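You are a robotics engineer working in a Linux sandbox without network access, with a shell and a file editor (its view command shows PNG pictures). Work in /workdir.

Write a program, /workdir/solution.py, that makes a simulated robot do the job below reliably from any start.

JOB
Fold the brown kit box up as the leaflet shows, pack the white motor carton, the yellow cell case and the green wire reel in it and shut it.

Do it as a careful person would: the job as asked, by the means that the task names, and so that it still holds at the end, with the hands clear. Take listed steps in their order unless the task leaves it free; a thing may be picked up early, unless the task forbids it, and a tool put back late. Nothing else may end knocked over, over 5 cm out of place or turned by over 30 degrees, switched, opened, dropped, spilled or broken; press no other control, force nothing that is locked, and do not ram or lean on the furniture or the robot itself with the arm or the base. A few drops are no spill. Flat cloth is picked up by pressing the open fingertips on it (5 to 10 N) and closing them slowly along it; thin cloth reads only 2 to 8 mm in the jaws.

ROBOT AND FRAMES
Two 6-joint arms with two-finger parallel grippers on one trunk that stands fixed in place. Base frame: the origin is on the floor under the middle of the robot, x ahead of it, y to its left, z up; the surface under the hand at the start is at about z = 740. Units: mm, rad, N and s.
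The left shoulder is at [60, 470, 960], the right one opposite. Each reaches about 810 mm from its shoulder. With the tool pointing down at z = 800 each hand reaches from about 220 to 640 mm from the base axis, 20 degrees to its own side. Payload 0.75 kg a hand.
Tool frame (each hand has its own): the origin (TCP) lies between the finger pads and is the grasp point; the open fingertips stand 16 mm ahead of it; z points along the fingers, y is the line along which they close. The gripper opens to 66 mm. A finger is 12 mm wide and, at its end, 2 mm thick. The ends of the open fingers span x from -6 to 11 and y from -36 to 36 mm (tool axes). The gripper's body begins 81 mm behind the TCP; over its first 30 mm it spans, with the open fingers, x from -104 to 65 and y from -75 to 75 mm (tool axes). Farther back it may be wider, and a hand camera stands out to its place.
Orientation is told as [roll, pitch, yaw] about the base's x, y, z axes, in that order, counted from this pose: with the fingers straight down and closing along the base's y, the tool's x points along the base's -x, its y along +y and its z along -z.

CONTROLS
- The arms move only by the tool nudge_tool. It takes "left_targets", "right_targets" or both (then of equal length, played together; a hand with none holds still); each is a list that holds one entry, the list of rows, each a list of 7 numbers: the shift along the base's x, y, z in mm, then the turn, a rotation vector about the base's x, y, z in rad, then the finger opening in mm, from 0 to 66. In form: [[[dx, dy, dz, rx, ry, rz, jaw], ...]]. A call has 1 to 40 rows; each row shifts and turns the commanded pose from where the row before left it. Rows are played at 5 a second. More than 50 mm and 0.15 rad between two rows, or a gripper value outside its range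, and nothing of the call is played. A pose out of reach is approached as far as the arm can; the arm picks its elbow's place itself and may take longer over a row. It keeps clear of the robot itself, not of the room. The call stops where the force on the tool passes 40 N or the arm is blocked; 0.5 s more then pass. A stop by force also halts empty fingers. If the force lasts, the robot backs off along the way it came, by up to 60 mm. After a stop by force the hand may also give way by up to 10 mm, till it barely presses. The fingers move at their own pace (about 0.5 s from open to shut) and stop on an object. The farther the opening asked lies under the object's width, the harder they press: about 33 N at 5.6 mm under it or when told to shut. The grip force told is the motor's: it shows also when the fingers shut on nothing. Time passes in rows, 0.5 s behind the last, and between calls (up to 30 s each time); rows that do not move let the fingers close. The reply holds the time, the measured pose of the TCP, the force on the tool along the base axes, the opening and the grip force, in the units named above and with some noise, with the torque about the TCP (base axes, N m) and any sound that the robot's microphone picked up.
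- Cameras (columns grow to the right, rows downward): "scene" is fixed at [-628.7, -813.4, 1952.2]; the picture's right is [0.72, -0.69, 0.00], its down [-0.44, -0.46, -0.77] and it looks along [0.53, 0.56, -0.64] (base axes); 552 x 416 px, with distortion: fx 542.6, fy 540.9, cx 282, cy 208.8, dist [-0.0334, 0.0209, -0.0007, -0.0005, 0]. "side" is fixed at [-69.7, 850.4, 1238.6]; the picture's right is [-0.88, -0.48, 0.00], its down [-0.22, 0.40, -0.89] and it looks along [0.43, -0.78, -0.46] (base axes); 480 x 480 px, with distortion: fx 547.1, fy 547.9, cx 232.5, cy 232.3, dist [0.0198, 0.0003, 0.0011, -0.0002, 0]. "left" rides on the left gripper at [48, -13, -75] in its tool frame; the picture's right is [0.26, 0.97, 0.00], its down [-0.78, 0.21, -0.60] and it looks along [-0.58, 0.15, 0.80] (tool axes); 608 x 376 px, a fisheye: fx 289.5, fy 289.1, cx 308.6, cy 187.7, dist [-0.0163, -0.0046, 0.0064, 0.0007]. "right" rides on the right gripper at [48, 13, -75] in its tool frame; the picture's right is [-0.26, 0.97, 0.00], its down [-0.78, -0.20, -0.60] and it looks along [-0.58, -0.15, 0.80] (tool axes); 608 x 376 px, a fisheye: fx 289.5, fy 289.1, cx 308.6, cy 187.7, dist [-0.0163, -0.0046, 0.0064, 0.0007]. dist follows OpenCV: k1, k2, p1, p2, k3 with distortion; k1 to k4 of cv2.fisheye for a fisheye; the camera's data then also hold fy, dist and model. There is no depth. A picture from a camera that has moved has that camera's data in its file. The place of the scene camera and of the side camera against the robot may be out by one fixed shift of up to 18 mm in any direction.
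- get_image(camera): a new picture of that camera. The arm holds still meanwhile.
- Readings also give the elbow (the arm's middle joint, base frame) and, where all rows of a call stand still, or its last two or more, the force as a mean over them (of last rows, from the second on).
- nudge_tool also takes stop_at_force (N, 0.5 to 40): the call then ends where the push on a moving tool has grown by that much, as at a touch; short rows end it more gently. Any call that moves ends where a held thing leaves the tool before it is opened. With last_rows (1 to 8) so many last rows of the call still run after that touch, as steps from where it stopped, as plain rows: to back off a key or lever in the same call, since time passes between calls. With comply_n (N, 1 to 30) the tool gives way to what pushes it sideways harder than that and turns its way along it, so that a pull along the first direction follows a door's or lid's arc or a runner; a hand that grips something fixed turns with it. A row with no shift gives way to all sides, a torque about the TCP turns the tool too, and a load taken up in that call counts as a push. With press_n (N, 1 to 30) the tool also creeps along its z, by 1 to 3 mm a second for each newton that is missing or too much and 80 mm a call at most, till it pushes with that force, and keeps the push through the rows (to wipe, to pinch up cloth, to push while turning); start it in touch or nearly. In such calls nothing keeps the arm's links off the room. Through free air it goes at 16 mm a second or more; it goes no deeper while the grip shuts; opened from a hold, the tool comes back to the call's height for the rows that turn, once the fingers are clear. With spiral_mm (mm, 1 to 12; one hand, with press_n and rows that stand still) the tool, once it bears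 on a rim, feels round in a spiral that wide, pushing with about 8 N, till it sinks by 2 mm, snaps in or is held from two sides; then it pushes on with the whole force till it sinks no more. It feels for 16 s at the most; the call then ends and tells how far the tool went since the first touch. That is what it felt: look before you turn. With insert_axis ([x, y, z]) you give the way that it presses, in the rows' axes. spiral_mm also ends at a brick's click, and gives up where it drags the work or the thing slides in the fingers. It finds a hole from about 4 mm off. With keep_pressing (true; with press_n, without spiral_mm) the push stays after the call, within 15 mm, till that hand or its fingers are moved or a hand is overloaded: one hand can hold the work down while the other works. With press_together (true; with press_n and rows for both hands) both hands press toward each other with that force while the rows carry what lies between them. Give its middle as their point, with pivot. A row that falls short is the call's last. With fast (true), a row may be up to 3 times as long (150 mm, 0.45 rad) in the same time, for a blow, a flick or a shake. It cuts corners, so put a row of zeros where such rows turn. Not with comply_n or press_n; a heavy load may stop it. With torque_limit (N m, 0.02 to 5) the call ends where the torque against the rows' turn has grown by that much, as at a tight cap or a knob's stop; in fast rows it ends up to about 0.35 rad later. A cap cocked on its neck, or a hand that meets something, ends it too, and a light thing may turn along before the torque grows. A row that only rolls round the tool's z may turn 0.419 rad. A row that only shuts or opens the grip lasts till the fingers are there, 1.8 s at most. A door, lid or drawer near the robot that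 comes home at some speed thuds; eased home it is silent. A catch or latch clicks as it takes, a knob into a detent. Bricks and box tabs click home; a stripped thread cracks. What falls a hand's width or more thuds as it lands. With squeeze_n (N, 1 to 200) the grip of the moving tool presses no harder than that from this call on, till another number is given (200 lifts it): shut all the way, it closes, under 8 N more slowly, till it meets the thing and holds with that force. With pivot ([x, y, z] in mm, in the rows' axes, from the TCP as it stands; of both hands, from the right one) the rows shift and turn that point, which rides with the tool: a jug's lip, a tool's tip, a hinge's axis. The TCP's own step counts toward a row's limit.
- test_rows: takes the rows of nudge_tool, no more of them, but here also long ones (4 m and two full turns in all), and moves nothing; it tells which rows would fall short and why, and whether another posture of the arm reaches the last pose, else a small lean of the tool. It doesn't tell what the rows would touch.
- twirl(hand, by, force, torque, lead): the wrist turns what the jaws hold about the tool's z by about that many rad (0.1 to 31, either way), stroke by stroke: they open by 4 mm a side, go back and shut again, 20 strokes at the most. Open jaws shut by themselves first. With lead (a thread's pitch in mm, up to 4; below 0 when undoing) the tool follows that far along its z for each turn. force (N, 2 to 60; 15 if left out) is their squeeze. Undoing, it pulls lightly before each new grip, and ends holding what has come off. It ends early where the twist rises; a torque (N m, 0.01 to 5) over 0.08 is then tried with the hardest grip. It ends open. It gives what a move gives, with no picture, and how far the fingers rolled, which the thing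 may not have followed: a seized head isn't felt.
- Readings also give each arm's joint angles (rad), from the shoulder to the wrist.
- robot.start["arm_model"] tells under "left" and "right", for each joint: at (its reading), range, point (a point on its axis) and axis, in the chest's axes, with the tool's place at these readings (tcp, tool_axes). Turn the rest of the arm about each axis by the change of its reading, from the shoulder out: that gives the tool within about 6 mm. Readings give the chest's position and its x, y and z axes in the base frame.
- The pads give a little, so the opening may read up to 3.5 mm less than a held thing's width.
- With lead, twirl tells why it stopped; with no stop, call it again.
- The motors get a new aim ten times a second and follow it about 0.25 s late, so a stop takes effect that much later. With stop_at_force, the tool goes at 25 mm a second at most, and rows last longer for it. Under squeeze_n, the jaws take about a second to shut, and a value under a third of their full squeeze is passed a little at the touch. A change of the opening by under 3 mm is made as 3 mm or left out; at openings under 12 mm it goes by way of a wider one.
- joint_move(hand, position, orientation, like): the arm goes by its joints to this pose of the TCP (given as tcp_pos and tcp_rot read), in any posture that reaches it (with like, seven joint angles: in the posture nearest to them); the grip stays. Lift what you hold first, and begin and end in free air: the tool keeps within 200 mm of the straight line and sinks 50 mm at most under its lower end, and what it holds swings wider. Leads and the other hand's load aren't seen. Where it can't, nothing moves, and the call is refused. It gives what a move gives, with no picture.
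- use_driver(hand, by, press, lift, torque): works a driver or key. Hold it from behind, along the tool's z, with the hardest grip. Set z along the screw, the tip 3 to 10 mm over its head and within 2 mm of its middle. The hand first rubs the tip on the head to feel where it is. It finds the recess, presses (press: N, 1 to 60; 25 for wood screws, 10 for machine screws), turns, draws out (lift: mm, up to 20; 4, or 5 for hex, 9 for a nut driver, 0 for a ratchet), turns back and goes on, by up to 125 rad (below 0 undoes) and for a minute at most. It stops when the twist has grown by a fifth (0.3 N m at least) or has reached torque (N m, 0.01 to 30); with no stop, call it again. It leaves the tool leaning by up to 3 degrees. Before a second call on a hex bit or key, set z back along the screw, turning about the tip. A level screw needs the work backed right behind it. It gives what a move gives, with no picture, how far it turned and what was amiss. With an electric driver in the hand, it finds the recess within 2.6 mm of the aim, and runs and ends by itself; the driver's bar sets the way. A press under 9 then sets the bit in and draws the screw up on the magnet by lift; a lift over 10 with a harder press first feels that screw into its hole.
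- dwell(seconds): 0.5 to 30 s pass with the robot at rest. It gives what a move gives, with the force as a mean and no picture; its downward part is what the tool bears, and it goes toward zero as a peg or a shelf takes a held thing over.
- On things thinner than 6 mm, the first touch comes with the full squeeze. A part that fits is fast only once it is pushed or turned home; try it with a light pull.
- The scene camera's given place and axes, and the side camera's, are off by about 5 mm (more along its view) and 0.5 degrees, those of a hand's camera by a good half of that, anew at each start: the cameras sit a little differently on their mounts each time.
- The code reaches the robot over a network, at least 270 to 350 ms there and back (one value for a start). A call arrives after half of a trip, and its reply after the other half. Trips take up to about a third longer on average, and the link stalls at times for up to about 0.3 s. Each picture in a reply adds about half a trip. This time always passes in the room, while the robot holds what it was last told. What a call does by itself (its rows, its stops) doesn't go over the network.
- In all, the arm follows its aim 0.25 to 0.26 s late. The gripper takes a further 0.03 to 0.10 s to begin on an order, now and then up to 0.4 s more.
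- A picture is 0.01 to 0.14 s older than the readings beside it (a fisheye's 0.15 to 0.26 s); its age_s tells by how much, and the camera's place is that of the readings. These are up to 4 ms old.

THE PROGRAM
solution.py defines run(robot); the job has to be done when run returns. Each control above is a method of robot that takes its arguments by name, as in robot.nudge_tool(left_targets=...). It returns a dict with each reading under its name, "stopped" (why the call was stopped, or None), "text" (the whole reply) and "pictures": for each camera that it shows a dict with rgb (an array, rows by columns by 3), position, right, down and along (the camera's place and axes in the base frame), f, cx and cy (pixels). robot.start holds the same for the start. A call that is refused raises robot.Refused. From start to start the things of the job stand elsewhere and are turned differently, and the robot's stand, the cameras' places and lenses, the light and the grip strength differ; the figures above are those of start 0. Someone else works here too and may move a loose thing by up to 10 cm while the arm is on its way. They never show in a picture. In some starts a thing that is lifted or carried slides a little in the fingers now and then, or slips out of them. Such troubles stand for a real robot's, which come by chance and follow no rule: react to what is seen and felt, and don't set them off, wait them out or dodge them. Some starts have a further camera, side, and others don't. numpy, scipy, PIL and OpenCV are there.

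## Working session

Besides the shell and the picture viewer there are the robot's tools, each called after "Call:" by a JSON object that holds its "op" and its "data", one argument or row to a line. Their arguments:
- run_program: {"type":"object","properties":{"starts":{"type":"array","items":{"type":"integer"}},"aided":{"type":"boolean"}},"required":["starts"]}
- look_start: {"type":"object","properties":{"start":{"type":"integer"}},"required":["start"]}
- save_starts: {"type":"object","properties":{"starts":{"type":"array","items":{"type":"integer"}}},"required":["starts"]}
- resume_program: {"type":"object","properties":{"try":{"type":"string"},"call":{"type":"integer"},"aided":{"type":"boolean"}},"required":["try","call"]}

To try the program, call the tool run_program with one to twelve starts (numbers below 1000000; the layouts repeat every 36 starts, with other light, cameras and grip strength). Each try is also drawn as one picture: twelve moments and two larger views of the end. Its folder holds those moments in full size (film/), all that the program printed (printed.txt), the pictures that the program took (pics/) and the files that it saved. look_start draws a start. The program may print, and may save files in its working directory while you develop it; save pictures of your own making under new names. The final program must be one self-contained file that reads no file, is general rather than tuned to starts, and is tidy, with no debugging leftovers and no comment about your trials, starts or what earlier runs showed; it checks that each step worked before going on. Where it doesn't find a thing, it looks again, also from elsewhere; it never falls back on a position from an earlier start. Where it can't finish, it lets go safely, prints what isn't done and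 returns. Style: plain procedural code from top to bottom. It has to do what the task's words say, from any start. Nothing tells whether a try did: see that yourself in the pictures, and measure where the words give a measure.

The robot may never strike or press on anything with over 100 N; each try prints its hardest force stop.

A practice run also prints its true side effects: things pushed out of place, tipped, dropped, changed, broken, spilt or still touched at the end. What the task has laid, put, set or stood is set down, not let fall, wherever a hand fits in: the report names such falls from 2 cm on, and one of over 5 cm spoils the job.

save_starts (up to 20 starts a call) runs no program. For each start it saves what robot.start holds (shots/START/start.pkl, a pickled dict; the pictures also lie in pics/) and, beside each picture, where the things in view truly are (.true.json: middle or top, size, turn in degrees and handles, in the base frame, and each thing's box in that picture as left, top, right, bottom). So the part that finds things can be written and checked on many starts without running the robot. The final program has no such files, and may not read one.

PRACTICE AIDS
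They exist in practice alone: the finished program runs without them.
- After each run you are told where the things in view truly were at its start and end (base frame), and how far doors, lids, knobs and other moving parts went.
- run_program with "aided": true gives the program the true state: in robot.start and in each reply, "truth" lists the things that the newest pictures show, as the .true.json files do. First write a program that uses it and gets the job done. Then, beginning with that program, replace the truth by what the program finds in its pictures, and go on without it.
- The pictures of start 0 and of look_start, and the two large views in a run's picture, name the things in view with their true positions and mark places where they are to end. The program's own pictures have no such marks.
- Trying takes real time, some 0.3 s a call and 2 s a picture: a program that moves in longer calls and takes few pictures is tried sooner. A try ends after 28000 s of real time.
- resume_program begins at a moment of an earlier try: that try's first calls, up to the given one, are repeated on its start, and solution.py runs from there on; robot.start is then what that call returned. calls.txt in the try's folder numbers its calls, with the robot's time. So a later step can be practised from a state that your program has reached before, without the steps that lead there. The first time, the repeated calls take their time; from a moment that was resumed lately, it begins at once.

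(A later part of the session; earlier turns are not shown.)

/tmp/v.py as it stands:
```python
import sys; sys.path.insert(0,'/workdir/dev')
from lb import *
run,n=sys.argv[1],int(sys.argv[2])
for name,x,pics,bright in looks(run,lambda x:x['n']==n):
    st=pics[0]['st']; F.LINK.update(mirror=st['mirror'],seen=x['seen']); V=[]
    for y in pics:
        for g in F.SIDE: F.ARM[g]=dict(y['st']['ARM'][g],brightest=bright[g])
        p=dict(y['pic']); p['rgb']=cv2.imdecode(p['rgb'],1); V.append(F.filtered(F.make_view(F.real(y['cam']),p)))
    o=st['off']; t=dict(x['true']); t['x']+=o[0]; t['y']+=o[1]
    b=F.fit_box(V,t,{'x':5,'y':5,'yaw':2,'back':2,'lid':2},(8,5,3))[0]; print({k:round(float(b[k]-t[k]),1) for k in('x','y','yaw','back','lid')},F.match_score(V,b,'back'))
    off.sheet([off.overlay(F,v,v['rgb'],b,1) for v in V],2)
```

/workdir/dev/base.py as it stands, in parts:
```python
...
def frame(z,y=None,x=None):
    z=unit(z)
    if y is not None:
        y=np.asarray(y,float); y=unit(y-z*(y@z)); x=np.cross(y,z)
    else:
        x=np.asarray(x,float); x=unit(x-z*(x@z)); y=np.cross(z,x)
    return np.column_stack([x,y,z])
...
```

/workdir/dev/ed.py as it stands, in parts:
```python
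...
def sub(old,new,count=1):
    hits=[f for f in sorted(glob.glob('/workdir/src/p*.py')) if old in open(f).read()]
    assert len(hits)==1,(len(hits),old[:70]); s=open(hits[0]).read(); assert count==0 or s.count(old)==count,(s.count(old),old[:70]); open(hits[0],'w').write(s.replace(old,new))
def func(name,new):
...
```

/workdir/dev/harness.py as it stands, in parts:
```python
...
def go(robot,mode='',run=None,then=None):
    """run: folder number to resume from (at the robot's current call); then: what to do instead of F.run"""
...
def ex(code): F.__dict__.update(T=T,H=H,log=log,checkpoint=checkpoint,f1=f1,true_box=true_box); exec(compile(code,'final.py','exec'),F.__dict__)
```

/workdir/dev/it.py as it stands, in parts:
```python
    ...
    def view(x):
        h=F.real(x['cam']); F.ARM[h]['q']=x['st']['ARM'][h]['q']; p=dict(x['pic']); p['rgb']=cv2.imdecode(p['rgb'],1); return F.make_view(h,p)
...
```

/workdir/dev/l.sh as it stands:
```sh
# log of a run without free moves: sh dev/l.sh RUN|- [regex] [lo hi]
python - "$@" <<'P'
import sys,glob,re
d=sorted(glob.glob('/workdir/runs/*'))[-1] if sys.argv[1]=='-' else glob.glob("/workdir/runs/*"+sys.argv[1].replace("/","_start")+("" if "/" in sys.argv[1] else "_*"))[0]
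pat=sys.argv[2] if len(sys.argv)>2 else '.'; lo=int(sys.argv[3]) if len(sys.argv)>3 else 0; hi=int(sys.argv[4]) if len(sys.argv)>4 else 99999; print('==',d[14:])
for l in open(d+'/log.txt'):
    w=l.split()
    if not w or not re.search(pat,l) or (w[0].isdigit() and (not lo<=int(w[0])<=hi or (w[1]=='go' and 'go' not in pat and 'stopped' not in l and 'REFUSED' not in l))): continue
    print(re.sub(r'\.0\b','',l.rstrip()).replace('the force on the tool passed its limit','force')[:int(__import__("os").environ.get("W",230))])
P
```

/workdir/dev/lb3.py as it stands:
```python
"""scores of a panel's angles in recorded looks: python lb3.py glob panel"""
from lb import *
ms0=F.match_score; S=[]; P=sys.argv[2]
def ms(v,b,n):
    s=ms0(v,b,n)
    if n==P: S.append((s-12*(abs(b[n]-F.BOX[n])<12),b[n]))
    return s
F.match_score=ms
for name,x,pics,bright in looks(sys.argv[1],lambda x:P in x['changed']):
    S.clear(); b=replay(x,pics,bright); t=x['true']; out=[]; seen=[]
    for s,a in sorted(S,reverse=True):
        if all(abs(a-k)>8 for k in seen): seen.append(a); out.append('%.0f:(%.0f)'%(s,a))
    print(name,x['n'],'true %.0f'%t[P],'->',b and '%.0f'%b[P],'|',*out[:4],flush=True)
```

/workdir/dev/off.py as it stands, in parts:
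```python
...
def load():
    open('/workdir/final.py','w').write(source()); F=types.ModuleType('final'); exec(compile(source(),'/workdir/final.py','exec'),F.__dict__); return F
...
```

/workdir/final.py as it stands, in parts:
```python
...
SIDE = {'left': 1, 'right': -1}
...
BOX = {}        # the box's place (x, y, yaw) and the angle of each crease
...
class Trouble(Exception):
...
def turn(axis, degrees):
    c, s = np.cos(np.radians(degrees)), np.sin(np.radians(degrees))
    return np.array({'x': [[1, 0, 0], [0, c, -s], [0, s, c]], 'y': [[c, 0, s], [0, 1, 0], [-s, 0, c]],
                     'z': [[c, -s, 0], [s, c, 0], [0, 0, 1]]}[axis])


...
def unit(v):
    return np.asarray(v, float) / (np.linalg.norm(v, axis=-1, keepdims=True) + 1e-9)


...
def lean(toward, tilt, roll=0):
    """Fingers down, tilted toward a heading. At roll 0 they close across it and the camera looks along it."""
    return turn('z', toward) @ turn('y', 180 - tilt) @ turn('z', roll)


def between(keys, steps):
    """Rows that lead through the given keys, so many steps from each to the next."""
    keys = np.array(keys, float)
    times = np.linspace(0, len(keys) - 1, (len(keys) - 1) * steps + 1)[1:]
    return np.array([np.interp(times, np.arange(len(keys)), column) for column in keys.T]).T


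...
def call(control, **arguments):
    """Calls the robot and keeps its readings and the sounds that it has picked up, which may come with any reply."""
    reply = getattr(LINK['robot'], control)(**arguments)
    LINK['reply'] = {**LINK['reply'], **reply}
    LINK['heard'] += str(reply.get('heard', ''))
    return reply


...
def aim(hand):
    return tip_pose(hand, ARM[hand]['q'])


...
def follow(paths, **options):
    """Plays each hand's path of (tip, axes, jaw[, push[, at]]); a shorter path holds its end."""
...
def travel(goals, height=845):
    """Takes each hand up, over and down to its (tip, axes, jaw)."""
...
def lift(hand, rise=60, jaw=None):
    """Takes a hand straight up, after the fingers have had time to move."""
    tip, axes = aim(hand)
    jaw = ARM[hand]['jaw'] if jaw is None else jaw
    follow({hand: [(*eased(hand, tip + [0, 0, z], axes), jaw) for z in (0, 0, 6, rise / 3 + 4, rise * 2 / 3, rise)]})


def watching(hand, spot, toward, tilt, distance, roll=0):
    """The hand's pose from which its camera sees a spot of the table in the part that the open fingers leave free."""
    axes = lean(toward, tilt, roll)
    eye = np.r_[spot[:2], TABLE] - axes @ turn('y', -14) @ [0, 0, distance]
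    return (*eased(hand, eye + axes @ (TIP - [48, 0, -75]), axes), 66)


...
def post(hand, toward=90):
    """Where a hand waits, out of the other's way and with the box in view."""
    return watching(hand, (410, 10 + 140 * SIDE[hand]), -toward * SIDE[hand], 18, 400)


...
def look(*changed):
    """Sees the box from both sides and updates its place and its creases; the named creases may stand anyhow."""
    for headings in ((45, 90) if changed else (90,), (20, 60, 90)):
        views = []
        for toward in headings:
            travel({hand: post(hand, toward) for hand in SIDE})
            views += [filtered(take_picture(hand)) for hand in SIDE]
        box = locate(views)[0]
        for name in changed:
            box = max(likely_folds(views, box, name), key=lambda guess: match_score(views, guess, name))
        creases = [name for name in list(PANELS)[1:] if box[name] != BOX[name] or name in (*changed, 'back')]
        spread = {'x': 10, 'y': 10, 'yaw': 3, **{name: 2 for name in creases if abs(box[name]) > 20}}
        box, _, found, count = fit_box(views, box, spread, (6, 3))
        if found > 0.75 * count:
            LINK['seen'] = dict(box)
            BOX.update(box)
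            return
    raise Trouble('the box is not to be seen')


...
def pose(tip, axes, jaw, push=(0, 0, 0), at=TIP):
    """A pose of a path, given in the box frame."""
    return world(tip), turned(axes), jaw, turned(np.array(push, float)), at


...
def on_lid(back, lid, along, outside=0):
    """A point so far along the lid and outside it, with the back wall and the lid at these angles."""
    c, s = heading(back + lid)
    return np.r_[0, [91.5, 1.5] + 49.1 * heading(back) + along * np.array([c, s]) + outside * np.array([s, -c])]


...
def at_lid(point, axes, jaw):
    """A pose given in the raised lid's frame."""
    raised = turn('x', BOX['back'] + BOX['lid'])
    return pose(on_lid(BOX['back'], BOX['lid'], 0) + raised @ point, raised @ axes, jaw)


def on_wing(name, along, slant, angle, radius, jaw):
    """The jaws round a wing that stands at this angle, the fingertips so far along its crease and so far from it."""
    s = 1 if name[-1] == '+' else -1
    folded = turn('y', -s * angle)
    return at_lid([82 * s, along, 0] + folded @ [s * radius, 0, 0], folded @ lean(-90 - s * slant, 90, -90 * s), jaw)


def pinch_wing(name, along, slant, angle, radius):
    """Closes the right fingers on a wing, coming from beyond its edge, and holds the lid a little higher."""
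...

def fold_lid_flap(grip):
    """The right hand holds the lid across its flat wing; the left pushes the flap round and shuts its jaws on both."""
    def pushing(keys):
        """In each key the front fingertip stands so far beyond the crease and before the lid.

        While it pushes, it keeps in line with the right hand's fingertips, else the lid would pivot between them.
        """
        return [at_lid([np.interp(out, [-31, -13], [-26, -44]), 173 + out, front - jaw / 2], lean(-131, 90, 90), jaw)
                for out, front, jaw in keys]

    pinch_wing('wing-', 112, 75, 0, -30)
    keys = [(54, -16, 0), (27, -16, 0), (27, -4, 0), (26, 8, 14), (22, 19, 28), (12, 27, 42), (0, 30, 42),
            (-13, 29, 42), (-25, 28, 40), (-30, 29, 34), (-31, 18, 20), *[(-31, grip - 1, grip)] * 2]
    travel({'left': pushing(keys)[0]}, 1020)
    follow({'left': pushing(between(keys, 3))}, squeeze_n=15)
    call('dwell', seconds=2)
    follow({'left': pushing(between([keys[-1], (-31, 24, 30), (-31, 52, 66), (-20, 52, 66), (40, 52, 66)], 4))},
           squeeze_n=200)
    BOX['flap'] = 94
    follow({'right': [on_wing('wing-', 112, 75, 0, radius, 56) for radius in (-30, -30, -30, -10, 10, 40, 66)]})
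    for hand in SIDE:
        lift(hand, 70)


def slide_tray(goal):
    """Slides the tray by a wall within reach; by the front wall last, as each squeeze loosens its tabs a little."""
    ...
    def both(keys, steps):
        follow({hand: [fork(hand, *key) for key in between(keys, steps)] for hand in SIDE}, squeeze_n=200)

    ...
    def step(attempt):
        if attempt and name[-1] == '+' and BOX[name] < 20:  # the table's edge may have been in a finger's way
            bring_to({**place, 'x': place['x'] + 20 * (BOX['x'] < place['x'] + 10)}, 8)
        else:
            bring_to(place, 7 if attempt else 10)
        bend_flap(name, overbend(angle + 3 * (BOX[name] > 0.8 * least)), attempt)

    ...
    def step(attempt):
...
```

```bash
cd /workdir; grep -h "LOOK" runs/132_start33/log.txt | cut -c1-60 | tail -14 | head -8; grep -h "LOOK" runs/132_start17/log.txt | cut -c1-60 | tail -8; cat > dev/mkres.sh <<'E'
# sh dev/mkres.sh RUN CALL names 'code'
cat > /workdir/solution.py <<F
import sys; sys.path.insert(0,'/workdir/dev')
import harness
harness.angles=lambda b,t=None:' '.join(f"{n}={b[n]:.0f}"+(f"/{t[n]:.0f}" if t else '') for n in '$3'.split(','))
def run(robot): harness.go(robot,'',('$1',$2),lambda: harness.ex('''
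$4
'''))
F
E
```

```text
368 LOOK () [415.3 58.8 180.8] err [-1.3 2.5 -0.0] front=90/
393 LOOK ('back',) [416.4 58.1 181.7] err [-0.8 2.7 0.0] fro
405 LOOK () [423.4 -15.1 116.6] err [-1.9 2.0 -0.4] front=90
430 LOOK ('back', 'wing+') [423.9 -15.3 116.3] err [-1.3 3.3
455 LOOK ('back', 'flap') [439.9 -20.7 113.5] err [-1.1 3.5 
467 LOOK () [421.1 -14.8 116.2] err [-1.6 2.7 -0.1] front=90
492 LOOK ('back', 'wing-') [421.3 -14.9 116.0] err [-1.6 3.2
504 LOOK () [457.9 11.5 90.8] err [-2.4 3.0 -0.1] front=90/8
282 LOOK ('back ear-',) [438.8 42.9 180.4] err [-6.3 1.8 0.3
339 LOOK ('front',) [439.7 43.2 180.4] err [-5.8 1.7 0.1] fr
351 LOOK () [419.5 59.8 180.2] err [-5.9 1.7 0.2] front=92/8
376 LOOK ('back',) [420.3 58.0 180.7] err [-5.9 1.8 0.2] fro
401 LOOK ('back',) [422.0 57.4 181.3] err [-6.1 1.6 0.2] fro
413 LOOK () [415.2 62.2 180.7] err [-5.7 1.8 -0.1] front=92/
438 LOOK ('back',) [415.9 61.3 180.8] err [-5.9 1.4 0.2] fro
463 LOOK ('back',) [417.1 60.3 181.3] err [-5.7 1.4 0.2] fro
```

```bash
cd /workdir; sh dev/mkres.sh 132 430 back,lid,wing+,flap "H['cam']='scene'
H['split']=2
fold_lid_flap(10)
H['split']=0
look('back','flap')"
```

```text
(no output)
```

Call:
{"op": "resume_program", "data": {
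  "try": "132_start33",
  "call": 430,
  "aided": true
}}

```text
start 33: the program ran to its end; ended at 921 s after 97 calls; force stops 0; side effects: none; picture: runs/133_start33/film.png
truly, at the start (base frame, mm): brown kit box middle [442.0, 103.0, 741.0], turned 144.0 degrees; white motor carton middle [517.0, 388.0, 755.0], turned -101.0 degrees; brown kit box inside top [441.0, 102.0, 743.0], turned 144.0 degrees; yellow cell case middle [461.0, -284.0, 751.0], turned 27.0 degrees; green wire reel middle [378.0, 453.0, 754.0], turned 160.0 degrees; brown kit box back wall middle [374.0, 9.0, 741.0], turned to -0.0 degrees (shut 90.0, open 0.0); brown kit box lid middle [309.0, -80.0, 741.0], turned to 0.0 degrees (shut 90.0, open 0.0); brown kit box right back ear middle [285.0, 75.0, 741.0], turned to 0.0 degrees (shut 90.0, open 0.0); brown kit box left back ear middle [464.0, -56.0, 741.0], turned to 0.0 degrees (shut 90.0, open 0.0); brown kit box right lid wing middle [225.0, -24.0, 741.0], turned to 0.0 degrees (shut 90.0, open 0.0); brown kit box left lid wing middle [388.0, -143.0, 741.0], turned to 0.0 degrees (shut 90.0, open 0.0); brown kit box right side middle [352.0, 169.0, 741.0], turned to 0.0 degrees (shut 90.0, open 0.0); brown kit box left side middle [532.0, 38.0, 741.0], turned to 0.0 degrees (shut 90.0, open 0.0); brown kit box lid flap middle [246.0, -166.0, 741.0], turned to 0.0 degrees (shut 90.0, open 0.0); brown kit box right front ear middle [422.0, 264.0, 741.0], turned to -0.0 degrees (shut 90.0, open 0.0); brown kit box front wall middle [511.0, 197.0, 741.0], turned to -0.0 degrees (shut 90.0, open 0.0)
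truly, at the end (base frame, mm): brown kit box middle [441.0, -22.0, 741.0], turned 113.0 degrees; white motor carton middle [517.0, 388.0, 755.0], turned -101.0 degrees; brown kit box inside top [439.0, -22.0, 743.0], turned 113.0 degrees; yellow cell case middle [465.0, -389.0, 751.0], turned 0.0 degrees; green wire reel middle [378.0, 453.0, 754.0], turned 160.0 degrees; brown kit box left lid wing middle [315.0, -186.0, 847.0], turned to 1.4 degrees (shut 90.0, open 0.0); brown kit box lid flap middle [224.0, -115.0, 933.0], turned to 12.8 degrees (shut 90.0, open 0.0); brown kit box lid middle [276.0, -92.0, 844.0], turned to 14.8 degrees (shut 90.0, open 0.0); brown kit box left back ear middle [382.0, -110.0, 765.0], turned to 88.1 degrees (shut 90.0, open 0.0); brown kit box left side middle [475.0, -101.0, 766.0], turned to 91.5 degrees (shut 90.0, open 0.0); brown kit box right side middle [407.0, 57.0, 766.0], turned to 90.9 degrees (shut 90.0, open 0.0); brown kit box back wall middle [339.0, -65.0, 757.0], turned to 40.1 degrees (shut 90.0, open 0.0); brown kit box right front ear middle [500.0, 65.0, 766.0], turned to 89.6 degrees (shut 90.0, open 0.0); brown kit box right lid wing middle [254.0, -7.0, 857.0], turned to 72.8 degrees (shut 90.0, open 0.0); brown kit box wall top middle [522.0, 13.0, 791.0], turned to 86.7 degrees (shut 90.0, open 0.0); brown kit box left front ear middle [544.0, -39.0, 765.0], turned to 89.6 degrees (shut 90.0, open 0.0)
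truly, parts that move: brown kit box back wall turns from 90 (shut) to 0 (open) degrees: -0 at the start, -2.2 to 45 on the way, 40.1 at the end; brown kit box lid turns from 90 (shut) to 0 (open) degrees: 0 at the start, -1.1 to 39.1 on the way, 14.8 at the end; brown kit box right back ear turns from 90 (shut) to 0 (open) degrees: 0 at the start, -72.6 to 154.6 on the way, 87.5 at the end; brown kit box left back ear turns from 90 (shut) to 0 (open) degrees: 0 at the start, -74.9 to 154.7 on the way, 88.1 at the end; brown kit box right lid wing turns from 90 (shut) to 0 (open) degrees: 0 at the start, 0 to 128.9 on the way, 72.8 at the end; brown kit box left lid wing turns from 90 (shut) to 0 (open) degrees: 0 at the start, 0 to 2.2 on the way, 1.4 at the end; brown kit box right side turns from 90 (shut) to 0 (open) degrees: 0 at the start, 0 to 159.2 on the way, 90.9 at the end; brown kit box left side turns from 90 (shut) to 0 (open) degrees: 0 at the start, 0 to 159.9 on the way, 91.5 at the end
```

```bash
cd /workdir; W=150 sh dev/l.sh - "." 430 600 | tail -n +12 | head -52
```

```text
      row 10 [424.2 -14.7 116.5] back=41 lid=15 wing+=73 flap=1
444 pinch_wing:1178 r [-51.4 185.7 134] d[0.6 -1.2 3.8] r[-0.6 -0.2 0.1] F[-1 -1 -0] g2.1
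      row 12 [428.1 -13.1 116.4] back=43 lid=14 wing+=73 flap=1
446 pinch_wing:1178 r [-51.4 185.5 134.7] d[0.6 -1.4 4.5] r[-0.7 -0.2 0.1] F[0 -2 1] g2.1
      row 14 [428.5 -13.1 116.3] back=42 lid=14 wing+=73 flap=1
448 pinch_wing:1178 r [-51.4 185.5 134.7] d[0.6 -1.4 4.5] r[-0.7 -0.2 0.1] F[0 0 -0] g2.1
      row 15 [429 -13.1 116.3] back=42 lid=14 wing+=73 flap=1
453 fold_lid_flap:1211 l [-43.5 253.5 205.4] d[-17.5 53.8 47.7] r[-0.1 0 -0.2] F[-15 7 0] g0
      row 2 [429.8 -12.2 116.4] back=42 lid=14 wing+=73 flap=1
455 fold_lid_flap:1211 l [-43.6 245.1 199.1] d[-17.6 45.4 41.5] r[0 0.2 -0] F[-15 6 -0] g0
      row 4 [430.1 -12.1 116.3] back=42 lid=14 wing+=73 flap=1
457 fold_lid_flap:1211 l [-43.6 240.9 203.6] d[-17.6 41.3 46] r[0.1 0.4 -0.1] F[-14 6 -2] g0
      row 6 [430.2 -12.9 116] back=42 lid=14 wing+=73 flap=4
459 fold_lid_flap:1211 l [-42.9 241.3 203] d[-16.9 41.7 45.3] r[0.4 0.2 -0.6] F[-15 8 -0] g8.8
      row 8 [429.9 -14.7 115.7] back=43 lid=15 wing+=73 flap=8
461 fold_lid_flap:1211 l [-42.5 239.5 204.9] d[-16.5 39.9 47.3] r[0.2 0.3 -0.9] F[-14 9 -2] g17.6
      row 10 [429.4 -16.9 115] back=44 lid=15 wing+=73 flap=12
463 fold_lid_flap:1211 l [-42.5 237.4 204.9] d[-16.5 37.8 47.3] r[0.3 0.5 -1.1] F[-15 10 -2] g27.3
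      row 12 [428.5 -19.3 114.5] back=45 lid=16 wing+=73 flap=16
465 fold_lid_flap:1211 l [-42.4 234 204.5] d[-16.4 34.4 46.9] r[-0 0.6 -1.4] F[-14 10 1] g37
      row 14 [428.8 -20.3 114.2] back=44 lid=18 wing+=73 flap=25
467 fold_lid_flap:1211 l [-42.5 233.5 204.3] d[-16.5 33.9 46.7] r[0.3 1.2 -1.6] F[-13 10 2] g41.4
      row 16 [429.8 -21.1 114.1] back=44 lid=18 wing+=73 flap=27
469 fold_lid_flap:1211 l [-43.2 231.9 203.8] d[-17.2 32.3 46.2] r[0.5 1.6 -2.1] F[-10 11 5] g41.4
      row 18 [431.4 -22.1 114] back=44 lid=18 wing+=73 flap=29
471 fold_lid_flap:1211 l [-43.6 230.6 193.8] d[-17.6 31 36.2] r[0 1.7 -2.5] F[-4 9 9] g41.4
      row 20 [433.9 -23.4 113.6] back=43 lid=18 wing+=73 flap=30
473 fold_lid_flap:1211 l [-39.7 229 185.2] d[-13.7 29.3 27.6] r[0.4 1.6 -2.9] F[-16 14 2] g40.7
      row 22 [437.4 -27.7 111.7] back=42 lid=21 wing+=73 flap=27
475 fold_lid_flap:1211 l [-32.7 225.8 182.3] d[-6.7 26.2 24.7] r[0.3 1.8 -3.5] F[-16 15 3] g40.7
      row 24 [438.9 -32.7 109.7] back=40 lid=24 wing+=73 flap=25
477 fold_lid_flap:1211 l [-30.5 222.8 183.4] d[-4.5 23.2 25.8] r[0.4 2 -3.6] F[-18 15 3] g36.3
      row 26 [439.3 -33.2 109.2] back=39 lid=25 wing+=73 flap=24
479 fold_lid_flap:1211 l [-28.9 219.9 182.1] d[-2.9 20.3 24.5] r[0.1 2.3 -3.7] F[-9 13 11] g28.1
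      row 28 [451.7 -39.7 106.9] back=37 lid=24 wing+=73 flap=26
481 fold_lid_flap:1211 l [-28.2 219.9 180.4] d[-2.2 20.2 22.7] r[0.2 2.4 -3.1] F[1 7 13] g19.1
      row 30 [463 -43.8 105.7] back=36 lid=21 wing+=73 flap=29
483 fold_lid_flap:1211 l [-28.9 218.7 180.2] d[-2.9 19.1 22.6] r[0.3 2.4 -2.3] F[10 4 10] g13.2
      row 32 [464.9 -43.1 106.2] back=35 lid=20 wing+=73 flap=30
485 fold_lid_flap:1211 l [-29.3 217.7 180.5] d[-3.3 18.1 22.9] r[0.1 2.6 -2] F[4 6 11] g10.5
      row 34 [465.3 -42.6 106.4] back=35 lid=20 wing+=73 flap=31
487 fold_lid_flap:1211 l [-29.2 217.8 180.3] d[-3.2 18.2 22.7] r[0.2 2.5 -2] F[4 6 11] g10.5
      row 36 [465.5 -42.7 106.3] back=34 lid=20 wing+=73 flap=31
491 fold_lid_flap:1213 l [-28.2 219.6 180.1] d[15.8 -5.5 -45.5] r[0.4 2.3 -2.4] F[-11 11 5] g19.5
      row 2 [465.2 -45.5 105.3] back=34 lid=23 wing+=73 flap=28
493 fold_lid_flap:1213 l [-27.5 220.7 179.7] d[16.5 -4.4 -45.8] r[0.6 2.3 -2.9] F[-11 14 3] g29
      row 4 [465.4 -48.4 104.2] back=34 lid=24 wing+=73 flap=26
495 fold_lid_flap:1213 l [-26.7 222 178] d[17.3 -3.2 -47.6] r[0.3 1.8 -3.8] F[-16 16 2] g46.2
      row 6 [464.4 -50.7 103.3] back=33 lid=28 wing+=73 flap=23
497 fold_lid_flap:1213 l [-25.8 223.3 177.4] d[18.2 -1.8 -48.2] r[0.3 1.2 -4.5] F[-18 19 0] g63.4
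      row 8 [463 -52.8 102.7] back=32 lid=32 wing+=73 flap=21
499 fold_lid_flap:1213 l [-29 223.3 175.9] d[15 -1.8 -49.7] r[0.5 0.6 -3.3] F[13 8 3] g63.8
```

```bash
cd /workdir/dev; sed -n 152,168p ../src/p2_move.py; cat > /tmp/e.py <<'E'
from ed import *
func('at_lid','''def at_lid(point, axes, jaw, push=(0, 0, 0)):
    """A pose given in the raised lid's frame."""
    raised = turn('x', BOX['back'] + BOX['lid'])
    return pose(on_lid(BOX['back'], BOX['lid'], 0) + raised @ point, raised @ axes, jaw, raised @ push)
''')
func('fold_lid_flap','''def fold_lid_flap(grip):
    """The right hand holds the lid across its flat wing; the left pushes the flap round and shuts its jaws on both."""
    def pushing(out, front, jaw, force=0):
        """The front fingertip so far beyond the crease and before the lid.

        While it pushes, it keeps in line with the right hand's fingertips, else the lid would pivot between them.
        """
        tip = [np.interp(out, [-31, -13], [-26, -44]), 173 + out, front - jaw / 2]
        return at_lid(tip, lean(-131, 90, 90), jaw, force * unit(np.array([0, -front, out])))

    pinch_wing('wing-', 112, 75, 0, -30)
    keys = [(54, -16, 0, 0), (28, -16, 0, 0), (28, -4, 0, 0), (28, 5, 10, 3), (26, 12, 20, 5), (22, 19, 28, 5.5),
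            (12, 27, 42, 5), (0, 30, 42, 4), (-13, 29, 42, 4), (-25, 28, 40, 3), (-30, 29, 34, 0), (-31, 18, 20, 0),
            *[(-31, grip - 1, grip, 0)] * 2]
    path = [pushing(*key) for key in between(keys, 3)]
    travel({'left': path[0]}, 1020)
    follow({'left': path, 'right': [(*aim('right'), 0, -step[3]) for step in path]}, squeeze_n=200)
    call('dwell', seconds=2)
    keys = [keys[-1][:3], (-31, 24, 30), (-31, 52, 66), (-20, 52, 66), (40, 52, 66)]
    follow({'left': [pushing(*key) for key in between(keys, 4)]})
    BOX['flap'] = 94
    follow({'right': [on_wing('wing-', 112, 75, 0, radius, 56) for radius in (-30, -30, -30, -10, 10, 40, 66)]})
    for hand in SIDE:
        lift(hand, 70)
''')
func('post','''def post(hand, toward=90, x=410):
    """Where a hand waits, out of the other's way and with the box in view."""
    return watching(hand, (x, 10 + 140 * SIDE[hand]), -toward * SIDE[hand], 18, 400)
''')
sub('''    for headings in ((45, 90) if changed else (90,), (20, 60, 90)):
        views = []
        for toward in headings:
            travel({hand: post(hand, toward) for hand in SIDE})
''','''    further = [(90, 290)] if 'flap' in changed else []  # the raised lid's flap stands close to the robot
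    for stands in ([(45,), *further, (90,)] if changed else [(90,)], [(20,), (60,), *further, (90,)]):
        views = []
        for stand in stands:
            travel({hand: post(hand, *stand) for hand in SIDE})
''')
E
PYTHONPATH=. python /tmp/e.py; python -c "import off; off.load()"; awk 'length>120' ../final.py;  python dry3.py 30 fold_lid | uniq -c | tail -14; grep -n "def between" -A6 ../src/p1_head.py
```

```text
def lift(hand, rise=60, jaw=None):
    """Takes a hand straight up, after the fingers have had time to move."""
    tip, axes = aim(hand)
    jaw = ARM[hand]['jaw'] if jaw is None else jaw
    follow({hand: [(*eased(hand, tip + [0, 0, z], axes), jaw) for z in (0, 0, 6, rise / 3 + 4, rise * 2 / 3, rise)]})


def watching(hand, spot, toward, tilt, distance, roll=0):
    """The hand's pose from which its camera sees a spot of the table in the part that the open fingers leave free."""
    axes = lean(toward, tilt, roll)
    eye = np.r_[spot[:2], TABLE] - axes @ turn('y', -14) @ [0, 0, distance]
    return (*eased(hand, eye + axes @ (TIP - [48, 0, -75]), axes), 66)


def take_picture(hand):
    return make_view(hand, call('get_image', camera=real(hand))['pictures'][real(hand)])

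      1 raise_lid  r                reach     min 14 under 20: 5/30  under 0: 0 [0.8 1.  0. ]
      1 fold  l                     reach     min 14 under 20: 14/30  under 0: 0 [-0.3 -0.6  0.7]
      1 fold  r                     reach     min 18 under 20: 1/30  under 0: 0 [ 1.  1. -1.]
      1 pinch_wing wing+ r          reach     min 12 under 20: 16/30  under 0: 0 [ 0.2  0.5 -0.8]
      1 fold_wing wing+ r           reach     min 18 under 20: 1/30  under 0: 0 [ 1.  1. -1.]
      1 fold_lid_flap  l            reach     min 9 under 20: 14/30  under 0: 0 [-0.3 -0.6  0.7]
68:def between(keys, steps):
69-    """Rows that lead through the given keys, so many steps from each to the next."""
70-    keys = np.array(keys, float)
71-    times = np.linspace(0, len(keys) - 1, (len(keys) - 1) * steps + 1)[1:]
72-    return np.array([np.interp(times, np.arange(len(keys)), column) for column in keys.T]).T
73-
74-
```

Call:
{"op": "resume_program", "data": {
  "try": "132_start33",
  "call": 430,
  "aided": true
}}

```text
start 33: the program ran to its end; ended at 946 s after 125 calls; force stops 1, the hardest at 40 N; side effects: kit box lid is still touched; kit box flap is still touched; picture: runs/134_start33/film.png
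truly, at the start (base frame, mm): brown kit box middle [442.0, 103.0, 741.0], turned 144.0 degrees; white motor carton middle [517.0, 388.0, 755.0], turned -101.0 degrees; brown kit box inside top [441.0, 102.0, 743.0], turned 144.0 degrees; yellow cell case middle [461.0, -284.0, 751.0], turned 27.0 degrees; green wire reel middle [378.0, 453.0, 754.0], turned 160.0 degrees; brown kit box back wall middle [374.0, 9.0, 741.0], turned to -0.0 degrees (shut 90.0, open 0.0); brown kit box lid middle [309.0, -80.0, 741.0], turned to 0.0 degrees (shut 90.0, open 0.0); brown kit box right back ear middle [285.0, 75.0, 741.0], turned to 0.0 degrees (shut 90.0, open 0.0); brown kit box left back ear middle [464.0, -56.0, 741.0], turned to 0.0 degrees (shut 90.0, open 0.0); brown kit box right lid wing middle [225.0, -24.0, 741.0], turned to 0.0 degrees (shut 90.0, open 0.0); brown kit box left lid wing middle [388.0, -143.0, 741.0], turned to 0.0 degrees (shut 90.0, open 0.0); brown kit box right side middle [352.0, 169.0, 741.0], turned to 0.0 degrees (shut 90.0, open 0.0); brown kit box left side middle [532.0, 38.0, 741.0], turned to 0.0 degrees (shut 90.0, open 0.0); brown kit box lid flap middle [246.0, -166.0, 741.0], turned to 0.0 degrees (shut 90.0, open 0.0); brown kit box right front ear middle [422.0, 264.0, 741.0], turned to -0.0 degrees (shut 90.0, open 0.0); brown kit box front wall middle [511.0, 197.0, 741.0], turned to -0.0 degrees (shut 90.0, open 0.0)
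truly, at the end (base frame, mm): brown kit box middle [393.0, 25.0, 764.0], turned 123.0 degrees; white motor carton middle [517.0, 388.0, 755.0], turned -101.0 degrees; brown kit box inside top [392.0, 24.0, 765.0], turned 123.0 degrees; yellow cell case middle [465.0, -389.0, 751.0], turned 0.0 degrees; green wire reel middle [378.0, 453.0, 754.0], turned 160.0 degrees; brown kit box lid flap middle [236.0, -121.0, 924.0], turned to 172.0 degrees (shut 90.0, open 0.0); brown kit box left lid wing middle [311.0, -176.0, 849.0], turned to -1.4 degrees (shut 90.0, open 0.0); brown kit box lid middle [258.0, -92.0, 869.0], turned to 13.2 degrees (shut 90.0, open 0.0); brown kit box right lid wing middle [222.0, -14.0, 901.0], turned to 65.0 degrees (shut 90.0, open 0.0); brown kit box left back ear middle [354.0, -76.0, 777.0], turned to 88.0 degrees (shut 90.0, open 0.0); brown kit box back wall middle [304.0, -39.0, 783.0], turned to 40.1 degrees (shut 90.0, open 0.0); brown kit box right back ear middle [291.0, 20.0, 803.0], turned to 87.7 degrees (shut 90.0, open 0.0); brown kit box left side middle [443.0, -49.0, 769.0], turned to 91.4 degrees (shut 90.0, open 0.0); brown kit box right side middle [351.0, 92.0, 806.0], turned to 90.8 degrees (shut 90.0, open 0.0); brown kit box wall top middle [474.0, 67.0, 808.0], turned to 86.5 degrees (shut 90.0, open 0.0); brown kit box inner wall middle [467.0, 69.0, 785.0], turned to 92.6 degrees (shut 90.0, open 0.0)
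truly, parts that move: brown kit box back wall turns from 90 (shut) to 0 (open) degrees: -0 at the start, -0 to 44 on the way, 40.1 at the end; brown kit box lid turns from 90 (shut) to 0 (open) degrees: 0 at the start, 0 to 24.6 on the way, 13.2 at the end; brown kit box right back ear turns from 90 (shut) to 0 (open) degrees: 0 at the start, 0 to 88.4 on the way, 87.7 at the end; brown kit box left back ear turns from 90 (shut) to 0 (open) degrees: 0 at the start, 0 to 88.3 on the way, 88 at the end; brown kit box right lid wing turns from 90 (shut) to 0 (open) degrees: 0 at the start, 0 to 72.9 on the way, 65 at the end; brown kit box left lid wing turns from 90 (shut) to 0 (open) degrees: 0 at the start, -2.2 to 0.2 on the way, -1.4 at the end; brown kit box right side turns from 90 (shut) to 0 (open) degrees: 0 at the start, 0 to 90.9 on the way, 90.8 at the end; brown kit box left side turns from 90 (shut) to 0 (open) degrees: 0 at the start, 0 to 91.5 on the way, 91.4 at the end
trouble stopped in row 2 (left hand): the force on the tool passed its limit at 40 N (the readings are from after the stop); the commanded pose is now the measured one
```

```bash
cd /workdir; W=200 sh dev/l.sh - "." 450 600 | tail -n +10 | head -48; tail -2 runs/134_start33/log.txt; n=$(grep LOOK runs/134_start33/log.txt | cut -d' ' -f1); cd dev; python lb3.py "13[234]_*" flap; python /tmp/v.py 134_start33 $n
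```

```text
      row 15 [429.6 -12.7 116.2] back=42 lid=14 wing+=73 flap=1
453 fold_lid_flap:1214 l [-43.8 253.2 206.3] d[-17.8 53.6 48.7] r[-0.1 0.4 -0.1] F[-15 6 0] g0 | r [-51.3 184.8 136.2] d[0.7 -2.1 6.1] r[-1.2 -0.4 0] F[-0 -1 -0] g2.1
      row 2 [430.7 -12.2 116.3] back=42 lid=14 wing+=73 flap=1
455 fold_lid_flap:1214 l [-44.1 244.8 200.7] d[-18.1 45.2 43] r[0.1 0.2 0.3] F[-15 6 -0] g0 | r [-51.3 184.8 136.2] d[0.7 -2.1 6.1] r[-1.2 -0.4 0] F[-1 -0 0] g2.1
      row 4 [430.9 -12.2 116.2] back=42 lid=14 wing+=73 flap=1
457 fold_lid_flap:1214 l [-43.9 241.5 204.1] d[-17.9 41.8 46.4] r[0.1 0.3 0.1] F[-14 6 -2] g0 | r [-51.3 184.6 136.3] d[0.7 -2.3 6.2] r[-0.9 -0.4 -0.1] F[0 -2 -0] g2.1
      row 6 [431 -12.7 116.1] back=42 lid=14 wing+=73 flap=4
459 fold_lid_flap:1214 l [-43.3 236.8 207.2] d[-17.3 37.2 49.5] r[0 0.3 -0.2] F[-7 5 -3] g6.7 | r [-51.3 185.2 136.1] d[0.7 -1.7 5.9] r[-0.4 -0.4 -0.1] F[1 -3 2] g2.1
      row 8 [427 -17 115.4] back=44 lid=15 wing+=73 flap=12
461 fold_lid_flap:1214 l [-43.7 233.3 208.3] d[-17.7 33.7 50.7] r[-0.1 0.3 0] F[-8 8 -3] g12.4 | r [-51.9 185.7 135.1] d[0.1 -1.2 4.9] r[-0.2 -0.4 0] F[0 -4 5] g2.3
      row 10 [426.3 -17.6 115.3] back=42 lid=18 wing+=73 flap=21
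463 fold_lid_flap:1214 l [-43.9 229.5 206.9] d[-17.9 29.8 49.3] r[-0.1 0.2 0.3] F[-4 6 -4] g19.3 | r [-51.8 186.4 135.2] d[0.2 -0.5 5.1] r[-0.2 -0.4 0.2] F[-1 -5 5] g2.5
      row 12 [424.9 -17.8 115.5] back=40 lid=20 wing+=73 flap=28
465 fold_lid_flap:1214 l [-44 228.7 208.2] d[-18 29.1 50.6] r[-0.2 0.6 0.1] F[-13 11 1] g24.6 | r [-51.7 186.6 135.6] d[0.3 -0.3 5.5] r[-0.1 -0.5 0.2] F[-0 -7 1] g2.7
      row 14 [423 -18.2 115.6] back=39 lid=24 wing+=73 flap=33
467 fold_lid_flap:1214 l [-44.6 222.1 205] d[-18.6 22.4 47.4] r[-0.4 0.5 0.1] F[-12 10 1] g32.3 | r [-51.6 187.6 135.4] d[0.4 0.8 5.2] r[-0.1 -0.5 0.5] F[-1 -6 -0] g2.9
      row 16 [422 -19.1 115.5] back=38 lid=24 wing+=73 flap=58
469 fold_lid_flap:1214 l [-44 217.7 199.7] d[-18 18 42.1] r[-0.3 0.4 0.4] F[-11 8 2] g42 | r [-51.5 187.6 135.9] d[0.5 0.7 5.7] r[-0.2 -0.6 0.5] F[0 -4 -3] g2.5
      row 18 [422 -18.4 115.6] back=41 lid=20 wing+=73 flap=77
471 fold_lid_flap:1214 l [-43.9 213.5 192.7] d[-17.9 13.8 35.1] r[-0.1 0.1 0.3] F[-12 8 3] g42 | r [-51.5 187 136.6] d[0.5 0.1 6.4] r[-0.3 -0.8 0.4] F[2 -1 -4] g2.3
      row 20 [425.2 -16.1 115.9] back=42 lid=17 wing+=73 flap=96
473 fold_lid_flap:1214 l [-44.7 210.4 185.7] d[-18.7 10.8 28] r[0.2 0.1 -0] F[-2 3 6] g42.4 | r [-52.2 184.9 137.3] d[-0.2 -2 7.1] r[-0.4 -0.9 -0.1] F[-0 -1 -6] g2.1
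      row 22 [429.3 -15.5 115.7] back=42 lid=15 wing+=73 flap=116
475 fold_lid_flap:1214 l [-43.6 205.5 174.8] d[-17.6 5.9 17.2] r[-0.3 -0.1 0.1] F[-4 2 6] g42.4 | r [-52.2 185.3 137.1] d[-0.2 -1.6 7] r[-0.5 -0.8 0.1] F[1 0 -6] g2.1
      row 24 [429.7 -14.6 116] back=42 lid=14 wing+=73 flap=134
477 fold_lid_flap:1214 l [-36.2 202.6 168.3] d[-10.2 3 10.7] r[0.2 -0.1 -0.1] F[-12 5 0] g39.9 | r [-51.6 184.2 138.4] d[0.4 -2.7 8.2] r[-1.3 -0.9 -0.1] F[1 -1 -4] g2.1
      row 26 [432.1 -13.1 116.1] back=41 lid=14 wing+=73 flap=146
479 fold_lid_flap:1214 l [-30.6 197.8 164.9] d[-4.6 -1.8 7.3] r[0.1 0 -0] F[-12 4 -0] g37 | r [-51.8 184.1 136.9] d[0.2 -2.8 6.7] r[-1.3 -0.7 -0.1] F[1 -0 0] g2.1
      row 28 [432.7 -13.6 115.9] back=42 lid=14 wing+=73 flap=147
481 fold_lid_flap:1214 l [-28.5 192.2 167.2] d[-2.5 -7.4 9.6] r[-0.1 0.5 -0.2] F[-11 3 -0] g34.2 | r [-52.4 186.1 133.2] d[-0.4 -0.8 3] r[-0.7 -0.5 0.1] F[0 1 2] g2.1
      row 30 [430.1 -15.2 115.9] back=42 lid=14 wing+=73 flap=131
483 fold_lid_flap:1214 l [-27.6 194.3 161.5] d[-1.6 -5.3 3.8] r[-0.3 0.2 -0.1] F[-0 -0 2] g25 | r [-52.3 187.1 132.8] d[-0.3 0.2 2.6] r[-0.6 -0.4 0.4] F[0 0 -2] g2.1 stopped in row 2 (left hand): the 
      row 32 [428.9 -15.7 116] back=42 lid=15 wing+=73 flap=148
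486 fold_lid_flap:1214 l [-36.3 215 179.4] d[-10.3 15.4 21.8] r[-0.1 -3.6 2.8] F[21 -18 -20] g6.3 | r [-48.6 190.3 137.2] d[3.4 3.4 7] r[0.1 -1.4 0.7] F[-3 7 18] g2.1
      row 2 [350.2 58.4 141.3] back=39 lid=13 wing+=73 flap=172
488 fold_lid_flap:1214 l [-36.7 215.1 180] d[-10.7 15.4 22.4] r[-0.3 -3.8 2.6] F[9 -10 -17] g6.3 | r [-48.6 191 136.9] d[3.4 4.1 6.7] r[0.2 -1.4 0.7] F[-3 6 16] g2.1
      row 4 [350.4 58.3 141.2] back=39 lid=13 wing+=73 flap=172
490 fold_lid_flap:1214 l [-43.2 228.7 204.6] d[-17.2 29.1 47] r[-0.6 -0.3 0.1] F[-2 2 -3] g7.6 | r [-50.3 191.1 128] d[1.7 4.2 -2.2] r[0.5 0 0.5] F[-1 -0 2] g2.1
      row 6 [352.9 53.3 140.2] back=41 lid=14 wing+=73 flap=108
492 fold_lid_flap:1214 l [-44.7 222.7 206] d[-18.7 23 48.4] r[-0.6 -0.2 0.5] F[-3 2 -3] g13.4 | r [-49.8 192.3 126.2] d[2.2 5.4 -4] r[0.6 0.3 0.8] F[-0 -1 2] g2.1
      row 8 [351.5 52 140] back=41 lid=14 wing+=73 flap=101
494 fold_lid_flap:1214 l [-44.5 220.2 208.2] d[-18.5 20.6 50.6] r[-0.4 0.1 0.7] F[-11 8 1] g20.4 | r [-49.7 193.9 126] d[2.3 7 -4.2] r[0.7 0.3 1] F[-1 -2 1] g2.1
      row 10 [352.7 51.2 139.5] back=41 lid=15 wing+=73 flap=101
496 fold_lid_flap:1214 l [-44.9 217.9 207.8] d[-18.9 18.3 50.1] r[-0.3 0.3 1.2] F[-9 6 2] g26.5 | r [-50.3 193.9 125.8] d[1.7 7 -4.3] r[0.7 0.3 1] F[-1 -2 0] g2.1
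      row 12 [353.1 50.6 139.4] back=40 lid=15 wing+=73 flap=101
498 fold_lid_flap:1214 l [-45.1 218 208.9] d[-19.1 18.3 51.3] r[0.2 0.8 0.9] F[-10 8 5] g32.3 | r [-50.4 193.5 125.7] d[1.6 6.6 -4.5] r[0.9 0.3 1.1] F[-0 -2 -5] g2.1
      row 14 [353.2 50.3 139.4] back=40 lid=16 wing+=73 flap=101
500 fold_lid_flap:1214 l [-44.5 218.3 205.5] d[-18.5 18.6 47.9] r[0.5 0.8 0.4] F[-4 6 3] g42.2 | r [-51.4 191.5 126.5] d[0.6 4.6 -3.6] r[0.4 0.3 0.6] F[-2 -2 -7] g2.1
TROUBLE stopped in row 2 (left hand): the force on the tool passed its limit at 40 N (the readings are from after the stop); the commanded pose is now the measured one
wall 84 t 945.0
132_start1 471 true 94 -> 89 | 49:(81) 48:(93) 24:(63) 19:(72)
132_start12 473 true 97 -> 93 | 34:(96) 30:(81) 15:(66) 10:(57)
132_start24 464 true 95 -> 92 | 39:(90) 32:(81) 17:(60) 15:(69)
132_start33 455 true 12 -> 92 | 11:(54) 11:(9) 7:(63) 6:(81)
132_start35 497 true 14 -> 12 | 23:(12) 9:(3) 9:(42) 8:(69)
132_start35 534 true 100 -> 95 | 49:(96) 36:(78) 30:(87) 18:(63)
132_start9 577 true 96 -> 91 | 41:(90) 32:(81) 14:(63) 8:(72)
133_start33 527 true 13 -> 91 | 12:(54) 11:(63) 10:(9) 7:(72)Traceback (most recent call last):
  File "/tmp/v.py", line 3, in <module>
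    run,n=sys.argv[1],int(sys.argv[2])
                          ~~~~~~~~^^^
IndexError: list index out of range
```

View /workdir/m.png

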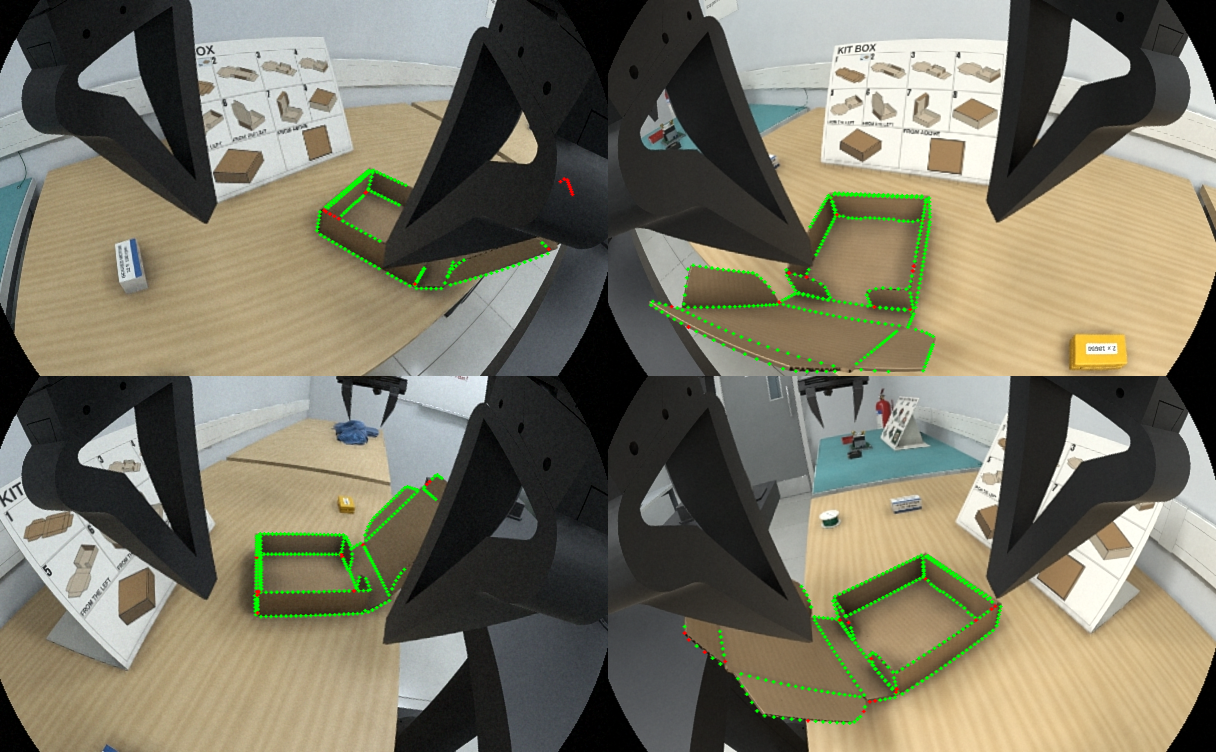

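```bash
cd /workdir; sed -i 's/S.append((s-12\*(abs(b\[n\]-F.BOX\[n\])<12),b\[n\]))/S.append((s,b[n]))/' dev/lb3.py; sh dev/mkres.sh 132 430 back,lid,wing+,flap "look('back','flap')
fold_lid_flap(10)
look('back','flap')"
```

```text
(no output)
```

Call:
{"op": "resume_program", "data": {
  "try": "132_start33",
  "call": 430,
  "aided": true
}}

```text
start 33: the program ran to its end; ended at 894 s after 43 calls; force stops 0; side effects: none; picture: runs/135_start33/film.png
truly, at the start (base frame, mm): brown kit box middle [442.0, 103.0, 741.0], turned 144.0 degrees; white motor carton middle [517.0, 388.0, 755.0], turned -101.0 degrees; brown kit box inside top [441.0, 102.0, 743.0], turned 144.0 degrees; yellow cell case middle [461.0, -284.0, 751.0], turned 27.0 degrees; green wire reel middle [378.0, 453.0, 754.0], turned 160.0 degrees; brown kit box back wall middle [374.0, 9.0, 741.0], turned to -0.0 degrees (shut 90.0, open 0.0); brown kit box lid middle [309.0, -80.0, 741.0], turned to 0.0 degrees (shut 90.0, open 0.0); brown kit box right back ear middle [285.0, 75.0, 741.0], turned to 0.0 degrees (shut 90.0, open 0.0); brown kit box left back ear middle [464.0, -56.0, 741.0], turned to 0.0 degrees (shut 90.0, open 0.0); brown kit box right lid wing middle [225.0, -24.0, 741.0], turned to 0.0 degrees (shut 90.0, open 0.0); brown kit box left lid wing middle [388.0, -143.0, 741.0], turned to 0.0 degrees (shut 90.0, open 0.0); brown kit box right side middle [352.0, 169.0, 741.0], turned to 0.0 degrees (shut 90.0, open 0.0); brown kit box left side middle [532.0, 38.0, 741.0], turned to 0.0 degrees (shut 90.0, open 0.0); brown kit box lid flap middle [246.0, -166.0, 741.0], turned to 0.0 degrees (shut 90.0, open 0.0); brown kit box right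 front ear middle [422.0, 264.0, 741.0], turned to -0.0 degrees (shut 90.0, open 0.0); brown kit box front wall middle [511.0, 197.0, 741.0], turned to -0.0 degrees (shut 90.0, open 0.0)
truly, at the end (base frame, mm): brown kit box middle [430.0, -18.0, 741.0], turned 115.0 degrees; white motor carton middle [517.0, 388.0, 755.0], turned -101.0 degrees; brown kit box inside top [429.0, -19.0, 743.0], turned 115.0 degrees; yellow cell case middle [465.0, -389.0, 751.0], turned 0.0 degrees; green wire reel middle [378.0, 453.0, 754.0], turned 160.0 degrees; brown kit box left lid wing middle [312.0, -185.0, 848.0], turned to 0.2 degrees (shut 90.0, open 0.0); brown kit box lid flap middle [244.0, -105.0, 926.0], turned to 97.9 degrees (shut 90.0, open 0.0); brown kit box lid middle [271.0, -93.0, 846.0], turned to 17.2 degrees (shut 90.0, open 0.0); brown kit box left back ear middle [374.0, -109.0, 765.0], turned to 88.1 degrees (shut 90.0, open 0.0); brown kit box left side middle [467.0, -96.0, 766.0], turned to 91.5 degrees (shut 90.0, open 0.0); brown kit box right side middle [394.0, 60.0, 766.0], turned to 90.9 degrees (shut 90.0, open 0.0); brown kit box back wall middle [330.0, -65.0, 757.0], turned to 39.8 degrees (shut 90.0, open 0.0); brown kit box right lid wing middle [246.0, -8.0, 858.0], turned to 72.9 degrees (shut 90.0, open 0.0); brown kit box wall top middle [511.0, 20.0, 791.0], turned to 86.8 degrees (shut 90.0, open 0.0); brown kit box front wall middle [514.0, 21.0, 766.0], turned to 89.4 degrees (shut 90.0, open 0.0); brown kit box inner wall middle [507.0, 18.0, 767.0], turned to 92.4 degrees (shut 90.0, open 0.0)
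truly, parts that move: brown kit box back wall turns from 90 (shut) to 0 (open) degrees: -0 at the start, -0 to 42.5 on the way, 39.8 at the end; brown kit box lid turns from 90 (shut) to 0 (open) degrees: 0 at the start, 0 to 17.3 on the way, 17.2 at the end; brown kit box right back ear turns from 90 (shut) to 0 (open) degrees: 0 at the start, 0 to 88.4 on the way, 88.2 at the end; brown kit box left back ear turns from 90 (shut) to 0 (open) degrees: 0 at the start, 0 to 88.3 on the way, 88.1 at the end; brown kit box right lid wing turns from 90 (shut) to 0 (open) degrees: 0 at the start, 0 to 72.9 on the way, 72.9 at the end; brown kit box left lid wing turns from 90 (shut) to 0 (open) degrees: 0 at the start, 0 to 0.2 on the way, 0.2 at the end; brown kit box right side turns from 90 (shut) to 0 (open) degrees: 0 at the start, 0 to 90.9 on the way, 90.9 at the end; brown kit box left side turns from 90 (shut) to 0 (open) degrees: 0 at the start, 0 to 91.5 on the way, 91.5 at the end
```

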